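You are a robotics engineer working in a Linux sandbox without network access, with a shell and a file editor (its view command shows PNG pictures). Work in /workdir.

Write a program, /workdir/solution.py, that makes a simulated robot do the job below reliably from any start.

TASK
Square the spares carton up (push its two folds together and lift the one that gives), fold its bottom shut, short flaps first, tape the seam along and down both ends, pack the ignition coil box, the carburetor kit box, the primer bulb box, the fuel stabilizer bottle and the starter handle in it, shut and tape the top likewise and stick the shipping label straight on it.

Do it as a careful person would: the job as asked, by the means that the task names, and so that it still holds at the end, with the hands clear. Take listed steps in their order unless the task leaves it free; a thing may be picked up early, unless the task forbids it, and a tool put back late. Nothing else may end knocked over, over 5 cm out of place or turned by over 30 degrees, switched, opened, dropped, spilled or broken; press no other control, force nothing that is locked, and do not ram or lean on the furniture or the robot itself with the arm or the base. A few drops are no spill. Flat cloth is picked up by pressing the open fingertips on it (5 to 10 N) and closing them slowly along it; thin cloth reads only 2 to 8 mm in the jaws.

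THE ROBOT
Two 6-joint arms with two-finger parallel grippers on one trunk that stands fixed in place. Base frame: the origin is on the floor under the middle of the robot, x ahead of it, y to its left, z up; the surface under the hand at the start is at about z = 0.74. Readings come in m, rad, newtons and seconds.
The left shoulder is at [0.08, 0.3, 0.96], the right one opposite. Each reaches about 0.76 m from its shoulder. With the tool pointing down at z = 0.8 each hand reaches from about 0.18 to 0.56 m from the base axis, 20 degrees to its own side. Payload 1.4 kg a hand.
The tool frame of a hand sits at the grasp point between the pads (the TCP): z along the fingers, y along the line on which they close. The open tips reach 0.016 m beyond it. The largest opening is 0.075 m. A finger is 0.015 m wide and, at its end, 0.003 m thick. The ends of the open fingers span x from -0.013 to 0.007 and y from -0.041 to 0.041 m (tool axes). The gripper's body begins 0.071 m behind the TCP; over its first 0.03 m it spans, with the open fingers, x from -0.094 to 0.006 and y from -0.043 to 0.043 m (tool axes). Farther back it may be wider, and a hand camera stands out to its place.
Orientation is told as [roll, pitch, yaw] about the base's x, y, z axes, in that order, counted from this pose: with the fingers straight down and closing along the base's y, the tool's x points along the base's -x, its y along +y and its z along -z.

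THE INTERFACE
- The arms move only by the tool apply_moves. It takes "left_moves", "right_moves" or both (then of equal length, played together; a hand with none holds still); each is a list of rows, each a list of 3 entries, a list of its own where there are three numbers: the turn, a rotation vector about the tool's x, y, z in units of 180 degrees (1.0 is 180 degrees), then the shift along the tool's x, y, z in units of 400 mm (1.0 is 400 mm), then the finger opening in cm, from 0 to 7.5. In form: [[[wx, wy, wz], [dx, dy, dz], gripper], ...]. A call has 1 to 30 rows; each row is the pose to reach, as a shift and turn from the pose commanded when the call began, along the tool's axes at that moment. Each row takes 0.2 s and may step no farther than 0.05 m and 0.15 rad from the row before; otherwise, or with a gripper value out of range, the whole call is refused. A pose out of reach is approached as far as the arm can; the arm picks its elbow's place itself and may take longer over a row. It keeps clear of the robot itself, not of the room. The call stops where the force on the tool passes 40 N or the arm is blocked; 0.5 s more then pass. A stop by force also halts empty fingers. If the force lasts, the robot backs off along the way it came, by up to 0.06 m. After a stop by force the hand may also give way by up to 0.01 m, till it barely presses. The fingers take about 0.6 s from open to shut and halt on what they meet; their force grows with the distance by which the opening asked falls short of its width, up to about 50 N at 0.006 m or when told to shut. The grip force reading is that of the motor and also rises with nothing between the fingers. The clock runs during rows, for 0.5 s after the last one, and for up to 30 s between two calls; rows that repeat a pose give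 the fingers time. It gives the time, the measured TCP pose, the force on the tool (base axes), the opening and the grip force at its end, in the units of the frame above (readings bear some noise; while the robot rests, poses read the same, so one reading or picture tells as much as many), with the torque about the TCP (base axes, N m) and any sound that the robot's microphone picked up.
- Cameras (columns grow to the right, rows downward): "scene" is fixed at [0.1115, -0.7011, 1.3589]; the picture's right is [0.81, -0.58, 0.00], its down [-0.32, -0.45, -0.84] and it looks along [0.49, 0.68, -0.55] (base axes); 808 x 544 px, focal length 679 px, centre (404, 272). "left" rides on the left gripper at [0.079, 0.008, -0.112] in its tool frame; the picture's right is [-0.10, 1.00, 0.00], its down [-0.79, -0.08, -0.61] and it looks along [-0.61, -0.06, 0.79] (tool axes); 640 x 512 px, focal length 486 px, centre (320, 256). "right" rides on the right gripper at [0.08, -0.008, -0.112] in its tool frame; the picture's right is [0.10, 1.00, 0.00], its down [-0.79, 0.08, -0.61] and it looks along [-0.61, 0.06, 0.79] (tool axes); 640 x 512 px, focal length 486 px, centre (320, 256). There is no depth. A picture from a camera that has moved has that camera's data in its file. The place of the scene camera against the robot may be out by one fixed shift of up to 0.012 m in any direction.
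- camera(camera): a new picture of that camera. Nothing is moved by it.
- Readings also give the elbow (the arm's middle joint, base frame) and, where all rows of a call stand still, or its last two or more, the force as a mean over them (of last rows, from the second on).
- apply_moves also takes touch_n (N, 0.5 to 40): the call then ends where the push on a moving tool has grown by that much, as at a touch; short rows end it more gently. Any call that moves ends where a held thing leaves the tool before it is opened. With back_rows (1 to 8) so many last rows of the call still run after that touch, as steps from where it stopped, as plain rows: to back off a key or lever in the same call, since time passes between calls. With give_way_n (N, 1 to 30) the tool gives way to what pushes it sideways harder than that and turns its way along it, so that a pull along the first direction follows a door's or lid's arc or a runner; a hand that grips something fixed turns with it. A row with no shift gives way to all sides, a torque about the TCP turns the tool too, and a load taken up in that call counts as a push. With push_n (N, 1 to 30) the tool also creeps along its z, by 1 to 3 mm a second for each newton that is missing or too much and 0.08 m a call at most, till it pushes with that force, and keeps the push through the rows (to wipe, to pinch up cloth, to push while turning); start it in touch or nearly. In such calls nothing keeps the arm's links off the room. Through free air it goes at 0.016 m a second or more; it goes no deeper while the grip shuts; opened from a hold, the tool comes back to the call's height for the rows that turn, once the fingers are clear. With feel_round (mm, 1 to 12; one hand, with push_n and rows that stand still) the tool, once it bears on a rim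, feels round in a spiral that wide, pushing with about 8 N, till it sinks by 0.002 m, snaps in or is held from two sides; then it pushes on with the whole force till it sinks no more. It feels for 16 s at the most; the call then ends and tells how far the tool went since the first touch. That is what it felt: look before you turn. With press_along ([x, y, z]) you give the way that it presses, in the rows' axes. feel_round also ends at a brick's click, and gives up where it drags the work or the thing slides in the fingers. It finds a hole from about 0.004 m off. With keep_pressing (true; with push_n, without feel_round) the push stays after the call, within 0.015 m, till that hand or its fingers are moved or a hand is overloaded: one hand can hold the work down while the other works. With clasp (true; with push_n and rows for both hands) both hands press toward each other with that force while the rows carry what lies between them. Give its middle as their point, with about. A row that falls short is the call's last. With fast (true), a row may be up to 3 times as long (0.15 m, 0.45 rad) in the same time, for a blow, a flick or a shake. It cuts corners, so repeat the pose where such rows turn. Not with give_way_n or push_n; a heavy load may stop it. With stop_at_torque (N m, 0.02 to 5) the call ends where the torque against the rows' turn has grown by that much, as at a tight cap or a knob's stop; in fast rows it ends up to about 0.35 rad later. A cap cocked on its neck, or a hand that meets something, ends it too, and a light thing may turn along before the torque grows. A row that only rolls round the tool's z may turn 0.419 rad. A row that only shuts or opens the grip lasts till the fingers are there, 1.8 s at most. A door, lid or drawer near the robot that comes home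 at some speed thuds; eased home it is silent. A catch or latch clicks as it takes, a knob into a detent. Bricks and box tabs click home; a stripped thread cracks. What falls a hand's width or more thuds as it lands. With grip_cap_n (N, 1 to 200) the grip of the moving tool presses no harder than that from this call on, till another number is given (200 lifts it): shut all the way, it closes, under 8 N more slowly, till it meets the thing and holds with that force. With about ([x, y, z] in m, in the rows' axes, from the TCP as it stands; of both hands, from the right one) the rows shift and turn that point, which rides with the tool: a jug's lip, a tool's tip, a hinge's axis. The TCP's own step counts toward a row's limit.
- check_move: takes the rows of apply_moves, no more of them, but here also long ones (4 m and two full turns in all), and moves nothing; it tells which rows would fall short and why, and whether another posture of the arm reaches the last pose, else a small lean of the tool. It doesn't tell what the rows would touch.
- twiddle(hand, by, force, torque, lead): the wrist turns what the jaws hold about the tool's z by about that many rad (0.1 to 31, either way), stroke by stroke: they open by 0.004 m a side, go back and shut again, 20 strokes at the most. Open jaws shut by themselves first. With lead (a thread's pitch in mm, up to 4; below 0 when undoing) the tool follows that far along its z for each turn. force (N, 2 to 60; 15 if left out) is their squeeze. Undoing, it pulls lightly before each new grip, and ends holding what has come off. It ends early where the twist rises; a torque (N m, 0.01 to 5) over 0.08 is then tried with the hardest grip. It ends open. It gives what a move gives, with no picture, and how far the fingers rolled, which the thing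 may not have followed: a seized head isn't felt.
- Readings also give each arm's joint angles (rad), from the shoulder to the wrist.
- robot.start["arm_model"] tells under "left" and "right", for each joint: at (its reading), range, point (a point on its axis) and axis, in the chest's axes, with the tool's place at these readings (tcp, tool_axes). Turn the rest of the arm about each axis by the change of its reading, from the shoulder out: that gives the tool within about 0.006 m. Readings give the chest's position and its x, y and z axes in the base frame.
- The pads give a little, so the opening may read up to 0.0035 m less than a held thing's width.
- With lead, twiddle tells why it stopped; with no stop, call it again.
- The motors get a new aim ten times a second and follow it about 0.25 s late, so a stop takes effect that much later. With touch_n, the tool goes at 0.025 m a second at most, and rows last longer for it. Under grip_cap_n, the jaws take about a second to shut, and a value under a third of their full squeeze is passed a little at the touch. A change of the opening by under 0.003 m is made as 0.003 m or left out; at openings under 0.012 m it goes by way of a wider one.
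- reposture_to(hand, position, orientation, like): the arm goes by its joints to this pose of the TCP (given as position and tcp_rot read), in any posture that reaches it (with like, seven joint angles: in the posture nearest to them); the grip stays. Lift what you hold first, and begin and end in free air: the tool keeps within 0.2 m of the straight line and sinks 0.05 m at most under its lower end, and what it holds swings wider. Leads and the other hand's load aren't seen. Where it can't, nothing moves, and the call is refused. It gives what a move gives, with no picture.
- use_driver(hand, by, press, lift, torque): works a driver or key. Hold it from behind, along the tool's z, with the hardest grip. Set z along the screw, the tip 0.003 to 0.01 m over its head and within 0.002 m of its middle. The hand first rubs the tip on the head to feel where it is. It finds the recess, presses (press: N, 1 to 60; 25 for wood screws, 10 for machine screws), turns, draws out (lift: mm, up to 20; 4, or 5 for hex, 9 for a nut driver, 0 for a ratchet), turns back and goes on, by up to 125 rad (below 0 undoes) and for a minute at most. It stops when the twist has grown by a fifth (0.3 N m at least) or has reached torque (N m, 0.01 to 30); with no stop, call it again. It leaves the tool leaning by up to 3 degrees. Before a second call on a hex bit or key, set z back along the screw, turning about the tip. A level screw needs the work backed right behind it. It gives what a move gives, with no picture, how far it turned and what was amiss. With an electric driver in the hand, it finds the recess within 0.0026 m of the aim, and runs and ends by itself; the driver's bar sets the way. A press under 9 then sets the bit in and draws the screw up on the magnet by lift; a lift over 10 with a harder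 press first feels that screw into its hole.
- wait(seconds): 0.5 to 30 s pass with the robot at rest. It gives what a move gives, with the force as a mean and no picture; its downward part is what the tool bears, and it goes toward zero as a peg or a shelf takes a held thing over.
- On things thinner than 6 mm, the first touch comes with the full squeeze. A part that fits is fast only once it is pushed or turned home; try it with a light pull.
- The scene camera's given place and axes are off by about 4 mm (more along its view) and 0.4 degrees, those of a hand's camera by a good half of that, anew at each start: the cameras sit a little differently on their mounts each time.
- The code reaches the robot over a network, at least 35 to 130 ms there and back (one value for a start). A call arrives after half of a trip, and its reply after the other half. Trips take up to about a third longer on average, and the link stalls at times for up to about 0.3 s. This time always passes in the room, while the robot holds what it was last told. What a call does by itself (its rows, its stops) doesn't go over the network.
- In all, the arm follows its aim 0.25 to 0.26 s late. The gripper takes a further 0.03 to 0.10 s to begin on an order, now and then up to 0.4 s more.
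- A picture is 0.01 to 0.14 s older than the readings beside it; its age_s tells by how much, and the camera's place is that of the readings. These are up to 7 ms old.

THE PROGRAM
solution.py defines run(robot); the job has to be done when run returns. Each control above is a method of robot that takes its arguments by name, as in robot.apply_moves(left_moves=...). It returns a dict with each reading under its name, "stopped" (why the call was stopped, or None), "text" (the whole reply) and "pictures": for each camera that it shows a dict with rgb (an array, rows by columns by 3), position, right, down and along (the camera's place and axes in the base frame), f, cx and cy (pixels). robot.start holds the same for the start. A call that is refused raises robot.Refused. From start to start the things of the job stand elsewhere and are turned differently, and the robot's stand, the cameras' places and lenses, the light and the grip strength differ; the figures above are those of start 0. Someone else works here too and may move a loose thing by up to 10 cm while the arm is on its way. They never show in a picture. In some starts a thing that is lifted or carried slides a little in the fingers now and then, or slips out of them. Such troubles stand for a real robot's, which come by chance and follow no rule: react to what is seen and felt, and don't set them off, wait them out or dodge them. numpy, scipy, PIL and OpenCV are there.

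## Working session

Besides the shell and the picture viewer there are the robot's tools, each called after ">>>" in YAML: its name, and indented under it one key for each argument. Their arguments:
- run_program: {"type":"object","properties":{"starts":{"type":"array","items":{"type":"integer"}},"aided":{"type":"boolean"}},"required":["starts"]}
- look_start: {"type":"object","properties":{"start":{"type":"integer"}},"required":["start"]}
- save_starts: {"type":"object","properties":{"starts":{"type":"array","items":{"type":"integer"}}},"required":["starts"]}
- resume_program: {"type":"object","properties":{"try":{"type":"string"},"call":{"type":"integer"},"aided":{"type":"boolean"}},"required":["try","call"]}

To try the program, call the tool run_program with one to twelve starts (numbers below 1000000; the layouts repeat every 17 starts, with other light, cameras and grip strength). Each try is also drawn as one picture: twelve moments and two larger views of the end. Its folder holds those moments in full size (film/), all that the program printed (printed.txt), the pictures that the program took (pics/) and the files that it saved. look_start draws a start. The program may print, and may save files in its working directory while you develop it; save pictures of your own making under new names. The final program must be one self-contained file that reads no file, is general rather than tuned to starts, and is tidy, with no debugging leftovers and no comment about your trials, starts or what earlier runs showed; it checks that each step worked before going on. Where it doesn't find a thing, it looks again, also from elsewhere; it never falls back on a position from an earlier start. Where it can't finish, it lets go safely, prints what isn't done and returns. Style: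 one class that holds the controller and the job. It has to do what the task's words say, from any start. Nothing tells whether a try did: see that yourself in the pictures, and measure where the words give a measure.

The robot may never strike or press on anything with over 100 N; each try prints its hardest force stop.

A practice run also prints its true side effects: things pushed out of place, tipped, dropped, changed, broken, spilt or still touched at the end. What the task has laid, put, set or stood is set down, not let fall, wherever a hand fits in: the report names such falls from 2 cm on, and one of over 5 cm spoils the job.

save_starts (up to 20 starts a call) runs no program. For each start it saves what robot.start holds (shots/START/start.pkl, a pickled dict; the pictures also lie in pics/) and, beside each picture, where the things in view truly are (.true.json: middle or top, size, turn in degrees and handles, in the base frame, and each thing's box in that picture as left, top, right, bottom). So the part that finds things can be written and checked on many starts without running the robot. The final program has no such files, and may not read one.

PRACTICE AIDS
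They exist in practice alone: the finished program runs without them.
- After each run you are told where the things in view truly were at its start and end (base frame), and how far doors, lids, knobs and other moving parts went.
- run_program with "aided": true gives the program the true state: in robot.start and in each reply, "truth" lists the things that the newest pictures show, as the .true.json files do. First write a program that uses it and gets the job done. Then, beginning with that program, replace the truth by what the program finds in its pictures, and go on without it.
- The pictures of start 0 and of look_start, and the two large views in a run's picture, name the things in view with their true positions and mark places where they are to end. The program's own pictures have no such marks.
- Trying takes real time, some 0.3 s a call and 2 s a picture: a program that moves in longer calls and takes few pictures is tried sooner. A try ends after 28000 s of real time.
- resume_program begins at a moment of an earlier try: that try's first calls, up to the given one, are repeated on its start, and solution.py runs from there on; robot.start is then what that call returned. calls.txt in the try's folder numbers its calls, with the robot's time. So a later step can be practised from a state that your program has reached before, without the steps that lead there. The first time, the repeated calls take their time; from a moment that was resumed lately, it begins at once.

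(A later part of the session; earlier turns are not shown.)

View /workdir/v/a.png

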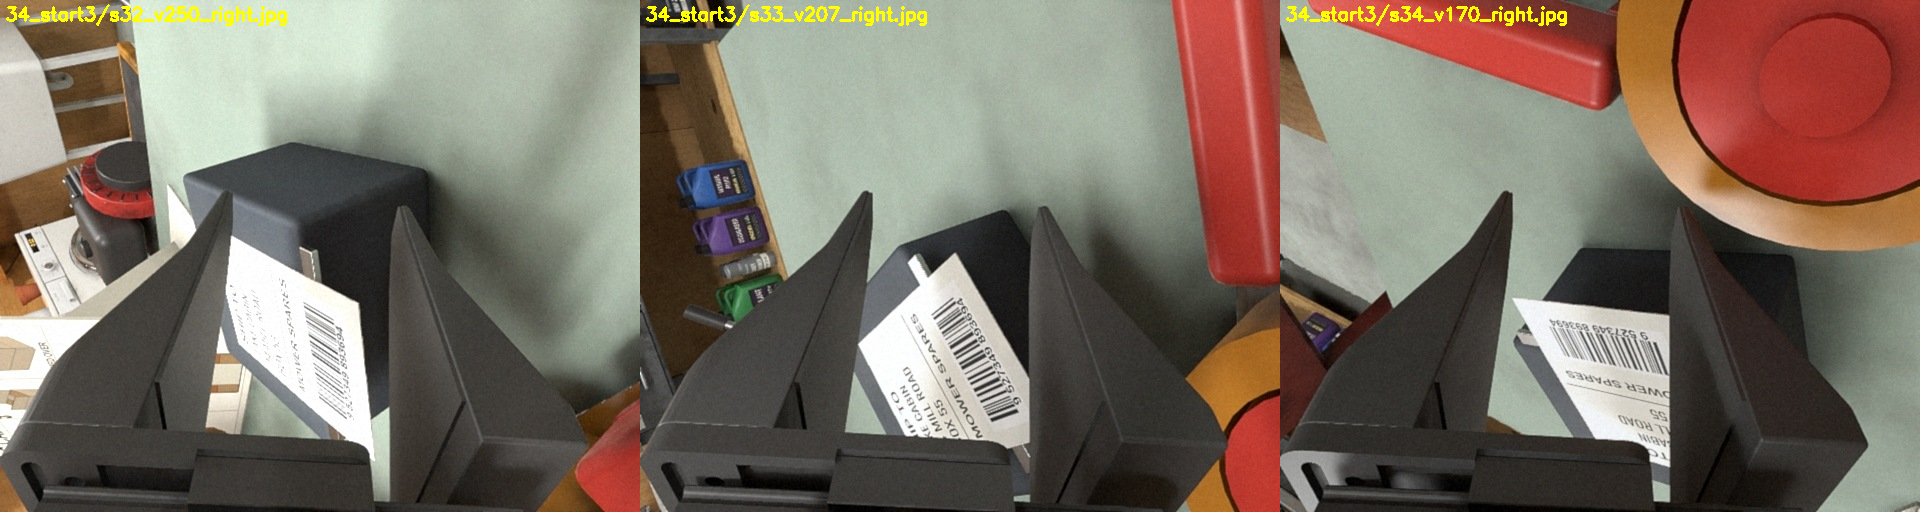

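```bash
cd /workdir; ls; wc -l src/*.py
```

```text
__pycache__
b.sh
b2.sh
e1.py
e10.py
e11.py
e12.py
e12b.py
e13.py
e14.py
e14b.py
e15.py
e16.py
e17.py
e18.py
e19.py
e2.py
e3.py
e4.py
e5.py
e6.py
e7.py
e8.py
e9.py
f12.py
fake.py
geo.py
kin.py
lib.py
m.sh
mont.py
pics
runs
shots
solution.py
src
start0
t1.py
t2.py
t3.py
t3b.py
t4.py
t5.py
t6.py
tmp
v
vis.py
  209 src/a_geo.py
   84 src/b_things.py
  277 src/d_move.py
  143 src/f_job.py
   48 src/g_tape.py
   88 src/z_dev.py
  849 total
```

```bash
cd /workdir; cat src/a_geo.py src/b_things.py
```

```text
"""Squares a flat carton up, shuts and tapes its bottom, packs it, shuts and tapes its top and labels it."""
import re
from itertools import product
from types import SimpleNamespace

import cv2
import numpy as np
from scipy.optimize import least_squares
from scipy.spatial.transform import Rotation

HANDS = ("left", "right")
SIDE = {"left": 1, "right": -1}
OTHER = {"left": "right", "right": "left"}
X, Y, UP = np.eye(3)
ZERO = np.zeros(3)
DOWN = np.diag([-1.0, 1.0, -1.0])
TABLE = 0.74

# The arms: which of the seven readings are real joints, how stiff they are (N m / rad), the lag that
# their friction leaves (rad) and how far they give beyond what their motors read (rad / N m).
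JOINTS = [0, 1, 3, 4, 5, 6]
STIFFNESS = np.array([80.0, 80.0, 80.0, 10.0, 10.0, 10.0])
FRICTION = np.array([0.007, 0.007, 0.010, 0.009, 0.007, 0.009])
FLEX = np.radians([0.09, 0.09, 0.12, 0.3, 0.3, 0.3])
TIP = np.array([-0.003, 0.0, 0.016])


# ---------------------------------------------------------------- geometry

def vec(*values):
    return np.array(values, float)


def norm(v):
    return np.linalg.norm(v, axis=-1)


def unit(v):
    return v / (norm(v)[..., None] + 1e-12)


def sin(degrees):
    return np.sin(np.radians(degrees))


def cos(degrees):
    return np.cos(np.radians(degrees))


def wrap(degrees, period=360):
    return (degrees + period / 2) % period - period / 2


def heading(v):
    return np.degrees(np.arctan2(v[1], v[0]))


def level(degrees):
    """The level unit vector with this heading."""
    return vec(cos(degrees), sin(degrees), 0)


def turn(rotvec):
    return Rotation.from_rotvec(rotvec).as_matrix()


def about(axis, degrees):
    return turn(np.radians(degrees) * axis)


def rotvec_of(R):
    return Rotation.from_matrix(R).as_rotvec()


def frame(z, x):
    """The axes with z as given and x as near to the given as can be."""
    z = unit(z)
    x = unit(x - z * (x @ z))
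    return np.stack([x, np.cross(z, x), z], 1)


def box_distance(points, boxes):
    """Signed distances of points (..., 3) from boxes (centre, axes, half sizes): (..., boxes)."""
    centre, axes, half = (np.array(part) for part in zip(*boxes))
    local = points @ axes.transpose(1, 0, 2).reshape(3, -1) - np.einsum("bi,bij->bj", centre, axes).ravel()
    out = np.abs(local.reshape(*points.shape[:-1], -1, 3)) - half
    beyond = np.maximum(out, 0)
    return np.sqrt(np.einsum("...i,...i", beyond, beyond)) + np.minimum(out.max(-1), 0)


def moved(boxes, origin, axes):
    return [(origin + axes @ c, axes @ R, half) for c, R, half in boxes]


# ---------------------------------------------------------------- arms

def make_arm(model, chest, chest_axes):
    """An arm's geometry in the base frame, with its errors: joint offsets (6), base shift (3), camera mount (6)."""
    axis = unit(np.array(model["axis"])[JOINTS] @ chest_axes)
    return SimpleNamespace(
        at=np.array(model["at"])[JOINTS], range=np.array(model["range"])[JOINTS],
        point=np.array(model["point"])[JOINTS] @ chest_axes + chest, axis=axis,
        skew=np.array([np.cross(np.eye(3), a) for a in axis]),
        tcp=np.array(model["tcp"]) @ chest_axes + chest,
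        tool=Rotation.from_matrix((np.array(model["tool_axes"]) @ chest_axes).T).as_matrix(), error=np.zeros(15))


def forward(arm, q):
    """For joint angles (n, 6): the tool's places and axes, and a point on each joint's axis and its direction."""
    d = np.atleast_2d(q) - arm.at
    R, t = np.broadcast_to(np.eye(3), (len(d), 3, 3)), np.zeros((len(d), 3))
    points, axes = [], []
    for i, K in enumerate(arm.skew):
        points.append(R @ arm.point[i] + t)
        axes.append(R @ arm.axis[i])
        R = R @ (np.eye(3) + np.sin(d[:, i, None, None]) * K + (1 - np.cos(d[:, i, None, None])) * (K @ K))
        t = points[-1] - R @ arm.point[i]
    return R @ arm.tcp + t, R @ arm.tool, np.stack(points, 1), np.stack(axes, 1)


def inverse(arm, p, R):
    """Joint angles for tool poses (n, 3), (n, 3, 3) in closed form, and how far inside their ranges they lie."""
    p, R = np.atleast_2d(p), R.reshape(-1, 3, 3)
    across, z0 = arm.axis[1], arm.tool[:, 2]
    out0 = np.cross(across, UP)

    def planar(v):
        return v @ out0 + 1j * v[2]

    wrist0 = arm.point[5] + arm.axis[5] * ((arm.point[4] - arm.point[5]) @ arm.axis[5])
    upper, fore = planar(arm.point[2] - arm.point[1]), planar(arm.point[3] - arm.point[2])
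    wrist = p + R @ (arm.tool.T @ (wrist0 - arm.tcp)) - arm.point[0]
    swing = np.arctan2(wrist[:, 1], wrist[:, 0])
    out = np.stack([np.cos(swing), np.sin(swing), 0 * swing], 1)
    z = R[:, :, 2]
    pitch = -np.angle(((z * out).sum(1) + 1j * z[:, 2]) / planar(z0))
    span = ((wrist * out).sum(1) + 1j * wrist[:, 2] - planar(wrist0 - arm.point[3]) * np.exp(-1j * pitch)
            - planar(arm.point[1] - arm.point[0]))
    stretch = (abs(span) ** 2 - abs(upper) ** 2 - abs(fore) ** 2) / (2 * abs(upper) * abs(fore))
    elbow = np.arccos(np.clip(stretch, -1, 1)) + np.angle(fore / upper)
    shoulder = -np.angle(span / (upper + fore * np.exp(-1j * elbow)))
    yaw = np.arcsin(np.clip((z * np.cross(UP, out)).sum(1), -1, 1)) - np.arcsin(z0 @ across)
    link = planar(arm.axis[4]) * np.exp(-1j * pitch)
    link = out * link.real[:, None] + UP * link.imag[:, None]
    roll = np.angle((arm.axis[4] @ (arm.tool[:, 0] + 1j * arm.tool[:, 1])) / (link * (R[:, :, 0] + 1j * R[:, :, 1])).sum(1))
    q = arm.at + np.stack([
        np.sign(arm.axis[0, 2]) * (swing - np.arctan2(out0[1], out0[0])), shoulder, elbow, pitch - shoulder - elbow,
        yaw * np.sign(np.cross(arm.axis[4], z0) @ across), roll * np.sign(arm.axis[5] @ z0)], 1)
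    middle = arm.range.mean(1)
    q = (q - middle + np.pi) % (2 * np.pi) - np.pi + middle
    margin = np.minimum(q - arm.range[:, 0], arm.range[:, 1] - q).min(1)
    return q, np.minimum(margin, 3 * (0.99 - stretch))


def joint_torques(points, axes, at, force):
    """The torques about the joints of a force (n, 3) that acts at (n, 3)."""
    return (np.cross(axes, at[:, None] - points) * np.reshape(force, (-1, 1, 3))).sum(2)


def own_weight(arm, q):
    """The torques of the arm's own weight about its joints."""
    p, R, P, A = forward(arm, q)
    lumps = np.stack([(P[:, 1] + P[:, 2]) / 2, P[:, 2], (P[:, 2] + P[:, 3]) / 2, P[:, 3], P[:, 4], P[:, 5],
                      p + R @ vec(-0.04, 0, -0.08)], 1)
    mass = (vec(2, 2, 3, 3, 4, 5, 6) > np.arange(6)[:, None]) * vec(1, 0.4, 0.6, 0.4, 0.4, 0.4, 0.7)
    lever = mass @ lumps - mass.sum(1)[:, None] * P
    return -9.81 * (A[..., 0] * lever[..., 1] - A[..., 1] * lever[..., 0])


def hand_balls(side, opening):
    """Balls (x, y, z, radius) in the tool's axes that fill the hand; the first four are the fingertips."""
    gap = opening / 200
    balls = [(x, s * (gap + 0.0015), 0.0135, 0.0025) for s in (-1, 1) for x in (-0.006, 0.0)]
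    for z, back, radius in ((0.003, -0.011, 0.003), (-0.008, -0.016, 0.004), (-0.02, -0.03, 0.006),
                            (-0.034, -0.05, 0.008), (-0.048, -0.068, 0.01), (-0.062, -0.086, 0.011)):
        for x in np.linspace(back + radius, 0.006 - radius, int((0.006 - back) / (2.6 * radius)) + 1):
            balls += [(x, s * (gap + radius), z, radius) for s in (-1, 1)]
    balls += [(x, y, -0.086, 0.017) for x in (-0.079, -0.044, -0.009) for y in (-0.029, 0, 0.029)]
    balls += [(-0.044, 0, -0.115, 0.034), (-0.044, 0, -0.15, 0.034)]
    balls += [(0.01, side * 0.004, -0.125, 0.012), (0.035, side * 0.006, -0.125, 0.009),
              (0.058, side * 0.007, -0.124, 0.009), (0.087, side * 0.008, -0.123, 0.021)]
    return np.array(balls)


def arm_balls(arm, q, carried):
    """Centres (n, m, 3) and radii (m) of the balls that fill the hand with what it carries, and the arm."""
    p, R, P, A = forward(arm, q)
    upper, fore = P[:, 2] - P[:, 1], P[:, 3] - P[:, 2]
    crank = 0.06 * unit(np.cross(fore, A[:, 1]))
    wrist = p + R @ vec(-0.044, 0, -0.167)
    links = [P[:, 1] + f * upper for f in (0.3, 0.55, 0.8, 1.0)]
    links += [P[:, 2] + f * fore + (1 - f) * crank for f in (0.2, 0.4, 0.6, 0.8, 1.0)]
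    links += [(P[:, 3] + wrist) / 2, wrist + 0.055 * unit(P[:, 4] - wrist)]
    centres = np.concatenate([p[:, None] + carried[:, :3] @ R.transpose(0, 2, 1), np.stack(links, 1)], 1)
    return centres + arm.error[6:9], np.r_[carried[:, 3], 0.04, 0.04, 0.04, 0.048, 0.048, np.full(6, 0.038)]


def tool_turns(step=10, rolls=24):
    """Tool orientations spread evenly over all that point down or about level."""
    count = int(41253 / step ** 2)
    height = 1 - 2 * (np.arange(count) + 0.5) / count
    aims = [frame(level(137.508 * i) * np.sqrt(1 - h * h) + h * UP, X + 0.01 * Y) for i, h in enumerate(height) if h < 0.1]
    return (np.array(aims)[:, None] @ turn(np.outer(np.arange(rolls) * 2 * np.pi / rolls, UP))).reshape(-1, 3, 3)


def touching(point, normal, R):
    """The TCP's place at which the shut fingertips, turned as R (..., 3, 3), touch a face at this point."""
    reach = 0.004 * np.abs(normal @ R[..., 0].T) + 0.003 * np.abs(normal @ R[..., 1].T)
    return point - R @ TIP + np.multiply.outer(reach, normal)


# ---------------------------------------------------------------- the things of the job

LENGTH, WIDTH, HEIGHT, CARD, FLAP = 0.21, 0.15, 0.096, 0.0035, 0.075
BOTTOM, TOP = 0, 1
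LONG, SHORT = (0, 2), (1, 3)
FURNITURE = [(vec(0.5, 0, TABLE - 0.05), np.eye(3), vec(0.6, 0.9, 0.05)),
             (vec(0.05, 0, 0.8), np.eye(3), vec(0.125, 0.445, 0.065)),
             (vec(0.02, 0, 1.3), np.eye(3), vec(0.05, 0.05, 0.5))]

# The tape gun as it lies on its side: x from the handle to the roller, z up from the table.
ROLLER, ROLLER_RADIUS = vec(0.1425, -0.048, 0.031), 0.012
ROLL, HANDLE = vec(0.039, 0.008, 0.031), vec(-0.0875, -0.0185, 0.0285)
GUN_BOXES = [(HANDLE, np.eye(3), vec(0.066, 0.011, 0.017)), (ROLL, np.eye(3), vec(0.05, 0.05, 0.027)),
             (vec(0.115, -0.027, 0.028), about(UP, -40), vec(0.047, 0.017, 0.028))]
GUN_GRIP, GUN_GRIP_TURN = vec(-0.04, -0.0185, 0.023), np.diag([1.0, -1.0, -1.0])
GUN_WEIGHT, GUN_MIDDLE = 4.5, vec(0.022, -0.006, 0.028)


def make_carton(origin, axes, skew=90.0, flaps=None):
    """A carton: x along it, z to its top, the front wall at +y. Flaps: bottom and top of front, right, back, left."""
    return SimpleNamespace(origin=origin, axes=axes, skew=skew, flaps=np.zeros((2, 4)) if flaps is None else flaps)


def altered(thing, **changes):
    return SimpleNamespace(**{**vars(thing), **changes})


def walls(carton):
    """For each wall: its middle, the direction along it, the direction into the carton and half its length."""
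    rise = WIDTH * vec(cos(carton.skew), -sin(carton.skew), 0)
    a, b = vec(-LENGTH / 2, WIDTH / 2, 0), vec(LENGTH / 2, WIDTH / 2, 0)
    corners = carton.origin + np.array([a, b, b + rise, a + rise, a]) @ carton.axes.T
    along = unit(np.diff(corners, axis=0))
    inward = np.cross(along, carton.axes[:, 2])
    return (corners[:-1] + corners[1:]) / 2 - inward * CARD / 2, along, inward, vec(LENGTH, WIDTH, LENGTH, WIDTH) / 2


def flap_frame(carton, end, wall, angle):
    """A flap's hinge, the direction from there to its edge, and its outer face's normal."""
    middle, _, inward, _ = walls(carton)
    out = (2 * end - 1) * carton.axes[:, 2]
    hinge = middle[wall] + out * (HEIGHT / 2 - CARD * (wall % 2))
    return hinge, out * cos(angle) + inward[wall] * sin(angle), out * sin(angle) - inward[wall] * cos(angle)


def panels(carton):
    """The four walls, the four bottom flaps and the four top flaps as boxes."""
    middle, along, inward, half = walls(carton)
    z, rim = carton.axes[:, 2], HEIGHT / 2 - CARD * (np.arange(4) % 2)
    boxes = [(middle[i], np.stack([along[i], z, inward[i]], 1), vec(half[i], rim[i], CARD / 2)) for i in range(4)]
    for end, i in product((BOTTOM, TOP), range(4)):
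        out, c, s = (2 * end - 1) * z, cos(carton.flaps[end, i]), sin(carton.flaps[end, i])
        edge = out * c + inward[i] * s
        boxes.append((middle[i] + out * rim[i] + edge * FLAP / 2, np.stack([along[i], edge, out * s - inward[i] * c], 1),
                      vec(half[i] - 0.003, FLAP / 2, CARD / 2)))
    return boxes


def lowest(boxes):
    return min(c[2] - np.abs(R[2]) @ half for c, R, half in boxes)


def standing(carton, **changes):
    """The carton, changed, at the height at which it rests on the table."""
    carton = altered(carton, **changes)
    return altered(carton, origin=carton.origin + (TABLE - lowest(panels(carton))) * UP)


def gun_balls():
    """Balls that fill the gun, in the axes of the tool that holds it."""
    balls = [(*(HANDLE + x * X), 0.018) for x in (-0.05, -0.02, 0.01, 0.04)]
    balls += [(*(ROLL + 0.036 * level(a) + z * UP), 0.018) for a in range(0, 360, 45) for z in (-0.012, 0.012)]
    balls += [(*(ROLLER + vec(x, y, z)), 0.012) for x, y in ((0, 0), (-0.022, 0.016), (-0.045, 0.025))
              for z in (-0.018, 0, 0.014)]
    balls = np.array(balls)
    return np.c_[(balls[:, :3] - GUN_GRIP) @ GUN_GRIP_TURN, balls[:, 3]]


def gun_pose(roller, travel, lean):
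    """The tool pose that puts the roller here, rolling along travel, with the gun's nose leading by lean degrees."""
    axes = frame(np.cross(UP, travel), travel * sin(lean) - UP * cos(lean))
    return roller + axes @ (GUN_GRIP - ROLLER), axes @ GUN_GRIP_TURN
```

```bash
cd /workdir; cat src/d_move.py
```

```text
class Packer:
    """The controller of both arms, and the job."""

    def __init__(self, robot):
        self.robot, self.reading = robot, robot.start
        chest, chest_axes = np.array(self.reading["chest position"]), np.array(self.reading["chest axes"])
        self.arm = {h: make_arm(self.reading["arm_model"][h], chest, chest_axes) for h in HANDS}
        self.hand = {h: SimpleNamespace(grip=7.5, contact=TIP, weight=0.0, middle=ZERO, held=np.zeros((0, 4)))
                     for h in HANDS}
        self.turns, self.random = tool_turns(), np.random.default_rng(0)
        self.things, self.carton = {}, None
        for h in HANDS:
            self.resync(h)

    # ------------------------------------------------------------ where the arms are

    def angles(self, h):
        return np.array(self.reading[h + "_joint angles"])[JOINTS]

    def commanded(self, h):
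        """The pose that the motors are aiming at, from the torques that they give."""
        arm, q = self.arm[h], self.angles(h)
        p, _, P, A = forward(arm, q)
        torques = joint_torques(P, A, p, self.reading[h + "_ft_force"]) + A @ self.reading[h + "_wrist_torque"]
        p, R, _, _ = forward(arm, q - torques / STIFFNESS)
        return p[0], R[0]

    def read_pose(self, h):
        turned = Rotation.from_euler("xyz", self.reading[h + "_tcp_rot"]).as_matrix()
        return np.array(self.reading[h + "_position"]), turned @ DOWN

    def load_torques(self, h, q, push):
        """The torques about the joints of what the hand carries and of the answer to its push."""
        hand = self.hand[h]
        p, R, P, A = forward(self.arm[h], q)
        return joint_torques(P, A, p + R @ hand.middle, -hand.weight * UP) - joint_torques(P, A, p + R @ hand.contact, push)

    def posture(self, h):
        """The joint angles as they truly are."""
        arm, q = self.arm[h], self.angles(h)
        return q + arm.error[:6] + FLEX * (own_weight(arm, q) + self.load_torques(h, q, self.hand[h].push))[0]

    def pose_at(self, h, q):
        p, R, _, _ = forward(self.arm[h], q)
        return p[0] + self.arm[h].error[6:9], R[0]

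    def pose(self, h):
        return self.pose_at(h, self.posture(h))

    def aim(self, h):
        return self.pose_at(h, self.hand[h].q)

    def point(self, h):
        """Where the point that the hand works with is."""
        p, R = self.pose(h)
        return p + R @ self.hand[h].contact

    def felt(self, h):
        """The force with which the hand pushes, from how far it has stayed behind its aim."""
        hand = self.hand[h]
        p, R, P, A = forward(self.arm[h], hand.q)
        levers = np.cross(A[0], p + R @ hand.contact - P[0]) / (STIFFNESS * FRICTION)[:, None]
        return hand.push + np.linalg.lstsq(levers, (hand.q - self.posture(h)) / FRICTION, rcond=None)[0]

    def solve(self, h, p, R):
        return inverse(self.arm[h], p - self.arm[h].error[6:9], R)

    def resync(self, h):
        hand = self.hand[h]
        hand.push, hand.lag, hand.trim = ZERO, np.zeros(6), np.zeros(6)
        hand.q, hand.command = self.posture(h), self.read_pose(h)

    # ------------------------------------------------------------ moving

    def play(self, rows, **options):
        """Runs {hand: (postures, grips, pushes)}, with aims that make up for load, friction and the arms' errors."""
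        aims, lags = {}, {}
        for h, (q, grip, push) in rows.items():
            arm, hand = self.arm[h], self.hand[h]
            load, lags[h] = self.load_torques(h, q, push), [hand.lag]
            for step in np.diff(q, axis=0, prepend=[hand.q]):
                lags[h].append(np.clip(lags[h][-1] + step / 0.002, -1, 1))
            motors = (q - arm.error[:6] - FLEX * (own_weight(arm, q) + load) - load / STIFFNESS
                      + FRICTION * lags[h][1:] + hand.trim)
            p, R, _, _ = forward(arm, np.clip(motors, arm.range[:, 0] + 0.01, arm.range[:, 1] - 0.01))
            aims[h] = np.r_[[hand.command[0]], p], np.r_[[hand.command[1]], R]
        shifts = {h: np.diff(p, axis=0) for h, (p, _) in aims.items()}
        turns = {h: rotvec_of(R[:-1].transpose(0, 2, 1) @ R[1:]) for h, (_, R) in aims.items()}
        parts = np.max([np.maximum(norm(shifts[h]) / 0.048, norm(turns[h]) / 0.145) for h in rows], 0).astype(int) + 1
        index, share = np.repeat(np.arange(len(parts)), parts), np.concatenate([np.arange(1, n + 1) / n for n in parts])
        aims = {h: (p[index] + shifts[h][index] * share[:, None], R[index] @ turn(turns[h][index] * share[:, None]))
                for h, (p, R) in aims.items()}
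        first = 0
        while first < len(index):
            steps = {}
            for h, (p, R) in aims.items():
                p0, R0 = self.hand[h].command
                steps[h] = rotvec_of(R0.T @ R[first:first + 30]) / np.pi, (p[first:first + 30] - p0) @ R0 / 0.4
            wide = np.flatnonzero(np.max([norm(w) for w, _ in steps.values()], 0) > 0.9)
            count = wide[0] if len(wide) else min(30, len(index) - first)
            self.reading = self.robot.apply_moves(**options, **{
                h + "_moves": [[w[k].tolist(), d[k].tolist(), float(rows[h][1][index[first + k]])] for k in range(count)]
                for h, (w, d) in steps.items()})
            short = re.search(r"out of reach.*?row (\d+)", self.reading["text"])
            first += int(short[1]) if short else count
            for h, (q, grip, push) in rows.items():
                hand, k = self.hand[h], index[first - 1]
                hand.q, hand.grip, hand.push, hand.lag = q[k], grip[k], push[k], lags[h][k + 1]
                hand.command = aims[h][0][first - 1], aims[h][1][first - 1]
            reset = [h for h in HANDS if self.reading["stopped"] or f"{h} hand out of reach" in self.reading["text"]]
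            for h in reset:
                self.resync(h)
            if reset:
                return False
        return True

    def move(self, ways, speed=0.12, hold=0, **options):
        """Moves along straight lines through {hand: [(p, R, grip, push), ...]}; what is left out or None stays."""
        last = {h: (*self.aim(h), self.hand[h].grip, self.hand[h].push) for h in ways}
        rows = {h: [] for h in ways}
        for i in range(max(len(way) for way in ways.values())):
            ends = {}
            for h, way in ways.items():
                given = (*way[min(i, len(way) - 1)], None, None, None)
                ends[h] = [old if new is None else new for old, new in zip(last[h], given)]
            turns = {h: rotvec_of(last[h][1].T @ ends[h][1]) for h in ways}
            count = 1 + int(max(max(norm(ends[h][0] - last[h][0]) / (0.2 * speed), norm(turns[h]) / min(0.12, 2 * speed),
                                    norm(ends[h][3] - last[h][3]) / 2.5) for h in ways))
            for h, share in product(ways, np.arange(1, count + 1) / count):
                (p0, R0, _, f0), (p1, _, grip, f1) = last[h], ends[h]
                rows[h].append((p0 + (p1 - p0) * share, R0 @ turn(turns[h] * share), grip, f0 + (f1 - f0) * share))
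            last = ends
        for h in ways:
            p, R, grip, push = (np.array(part) for part in zip(*rows[h] + rows[h][-1:] * hold))
            q, margin = self.solve(h, p, R)
            if margin.min() < -0.04:
                raise RuntimeError(f"the {h} hand can't reach where it has to go")
            rows[h] = q, grip, push
        return self.play(rows, **options)

    def settle(self, *hands, within=0.0012):
        """Trims the aims till the hands have come to rest where they should."""
        for _ in range(3):
            rows = {}
            for h in hands:
                hand, (p, R) = self.hand[h], self.aim(h)
                if norm(self.point(h) - p - R @ hand.contact) > within:
                    miss = hand.q - self.posture(h)
                    hand.trim = hand.trim + np.where(np.abs(miss) > 0.0015, miss, 0)
                    rows[h] = np.array([hand.q] * 2), [hand.grip] * 2, np.array([hand.push] * 2)
            if not rows or not self.play(rows):
                return

    def wait(self, seconds):
        self.reading = self.robot.wait(seconds=seconds)

    # ------------------------------------------------------------ keeping clear

    def obstacles(self, *without):
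        things = {**self.things, "carton": panels(self.carton) if self.carton else []}
        return FURNITURE + [box for name, boxes in things.items() if name not in without for box in boxes]

    def balls(self, h, q=None, grip=None):
        hand = self.hand[h]
        carried = np.r_[hand_balls(SIDE[h], hand.grip if grip is None else grip), hand.held]
        return arm_balls(self.arm[h], hand.q if q is None else q, carried)

    @staticmethod
    def gaps(balls, boxes, other=None):
        """How far each ball (n, m) is from the boxes and from the other arm's balls."""
        centres, radii = balls
        low, high = centres.min((0, 1)) - 0.09, centres.max((0, 1)) + 0.09
        near = [b for b in boxes if (np.abs(b[0] - (low + high) / 2) < (high - low) / 2 + np.abs(b[1]) @ b[2]).all()]
        gap = box_distance(centres, near).min(-1) if near else np.full(centres.shape[:2], 0.1)
        if other is not None:
            there, sizes = other[0][0], other[1]
            square = (centres ** 2).sum(-1)[..., None] - 2 * centres @ there.T + (there ** 2).sum(-1)
            gap = np.minimum(gap, (np.sqrt(np.maximum(square, 0)) - sizes).min(-1) - 0.008)
        return gap - radii

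    def ease(self, h, p, R, grip, boxes, touched=(), other=None):
        """Rates tool poses: 1 and more is at ease, under 0 is out of reach or in the way of something.

        The fingertips may touch the boxes named so, and the rest of the hand needs less room the nearer it is to them."""
        q, margin = self.solve(h, p, R)
        rating = (margin - 0.02) / 0.12
        for chunk in np.array_split(np.flatnonzero(rating > 0), 1 + (rating > 0).sum() // 200):
            if len(chunk):
                balls = self.balls(h, q[chunk], grip)
                away = norm(balls[0][0][:, None] - balls[0][0][:4]).min(1)
                need = np.minimum(0.002 + 0.2 * away, 0.015)
                room = np.minimum(self.gaps(balls, boxes, other) / np.maximum(need, 0.006),
                                  np.where(away > 0, (self.gaps(balls, touched) + 0.001) / need, 9))
                rating[chunk] = np.minimum(rating[chunk], room.min(1))
        return rating

    def best(self, h, stages, costs, grip=0):
        """The best candidate and its worth. A stage: the candidates' poses, the boxes to avoid and to touch, other balls."""
        rating = np.full(len(costs), 1.3)
        for p, R, *_ in stages:
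            rating = np.minimum(rating, (self.solve(h, p, R)[1] - 0.02) / 0.12)
        order = np.argsort(costs - rating)
        order = order[rating[order] > 0]
        found, worth = None, -np.inf
        for first in range(0, len(order), 150):
            keep = order[first:first + 150]
            for p, R, *around in stages:
                keep = keep[(rating[keep] > 0) & (rating[keep] - costs[keep] > worth)]
                if len(keep):
                    rating[keep] = np.minimum(rating[keep], self.ease(h, p[keep], R[keep], grip, *around))
            for k in keep[rating[keep] > 0]:
                if rating[k] - costs[k] > worth:
                    found, worth = k, rating[k] - costs[k]
        return found, worth

    def route(self, h, goal, grip, without=()):
        """Postures that lead to the goal posture clear of everything, or None."""
        start, boxes, other = self.hand[h].q, self.obstacles(*without), self.balls(OTHER[h])
        grip = max(grip, self.hand[h].grip)
        ends = self.balls(h, np.array([start, goal]), grip)
        end_gaps = self.gaps(ends, boxes, other)

        def line(a, b):
            return np.linspace(a, b, int(np.abs(b - a).max() / 0.04) + 2)[1:]

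        def clear(a, b):
            balls = self.balls(h, line(a, b), grip)
            need = np.min([gap - 0.002 + 0.15 * norm(balls[0] - at) for at, gap in zip(ends[0], end_gaps)], 0)
            return (self.gaps(balls, boxes, other) > np.minimum(need, 0.022)).all()

        def around(q):
            p, R = self.pose_at(h, q)
            shifts = [ZERO] + [d * way for d in (0.04, 0.08, 0.15) for way in (UP, -R[:, 2], unit(UP - R[:, 2]))]
            near, margin = self.solve(h, p + np.array(shifts), np.array([R] * len(shifts)))
            return [q] + [n for n in near[1:][margin[1:] > 0.02] if clear(q, n)]

        def length(nodes):
            return np.abs(np.diff(nodes, axis=0) * vec(2, 2, 1.5, 1, 1, 0.8)).max(1).sum()

        if clear(start, goal):
            return line(start, goal)
        outs, ins, limits = around(start), around(goal), self.arm[h].range
        ways = [[start, a, b, goal] for a in outs for b in ins]
        for spread in [0] + [0.3] * 3 + [0.6] * 4:
            if spread:
                vias = np.clip((start + goal) / 2 + self.random.normal(vec(0, -0.3, -0.3, 0.3, 0, 0), spread, (40, 6)),
                               limits[:, 0] + 0.1, limits[:, 1] - 0.1)
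                vias = vias[self.gaps(self.balls(h, vias, grip), boxes, other).min(1) > 0.03]
                ways = [[start, outs[self.random.integers(len(outs))], via, ins[self.random.integers(len(ins))], goal]
                        for via in vias]
            for way in sorted(ways, key=length):
                if all(clear(a, b) for a, b in zip(way[1:-2], way[2:-1])):
                    return np.concatenate([line(a, b) for a, b in zip(way, way[1:])])
        return None

    def travel(self, h, p, R, grip=None, without=()):
        """Takes a hand to a pose through free air."""
        hand = self.hand[h]
        grip = hand.grip if grip is None else grip
        goal, margin = self.solve(h, p, R)
        for _ in range(3):
            way = self.route(h, goal[0], grip, without) if margin[0] > -0.02 else None
            if way is None:
                break
            way = np.r_[[hand.q], way]
            places, axes, _, _ = forward(self.arm[h], way)
            steps = np.max([norm(np.diff(places, axis=0)) / 0.045, np.abs(np.diff(way, axis=0)).max(1) / 0.14,
                            norm(rotvec_of(axes[:-1].transpose(0, 2, 1) @ axes[1:])) / 0.135], 0)
            run = np.r_[0, np.cumsum(steps + 1e-9)]
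            at = np.r_[np.linspace(0, max(run[-1] - 0.4, 0), int(run[-1]) + 2)[1:], run[-1]]
            q = np.stack([np.interp(at, run, joint) for joint in way.T], 1)
            hand.trim = np.zeros(6)
            if self.play({h: (q, [grip] * len(q), np.zeros((len(q), 3)))}):
                return
        raise RuntimeError(f"the {h} hand found no free way")
```

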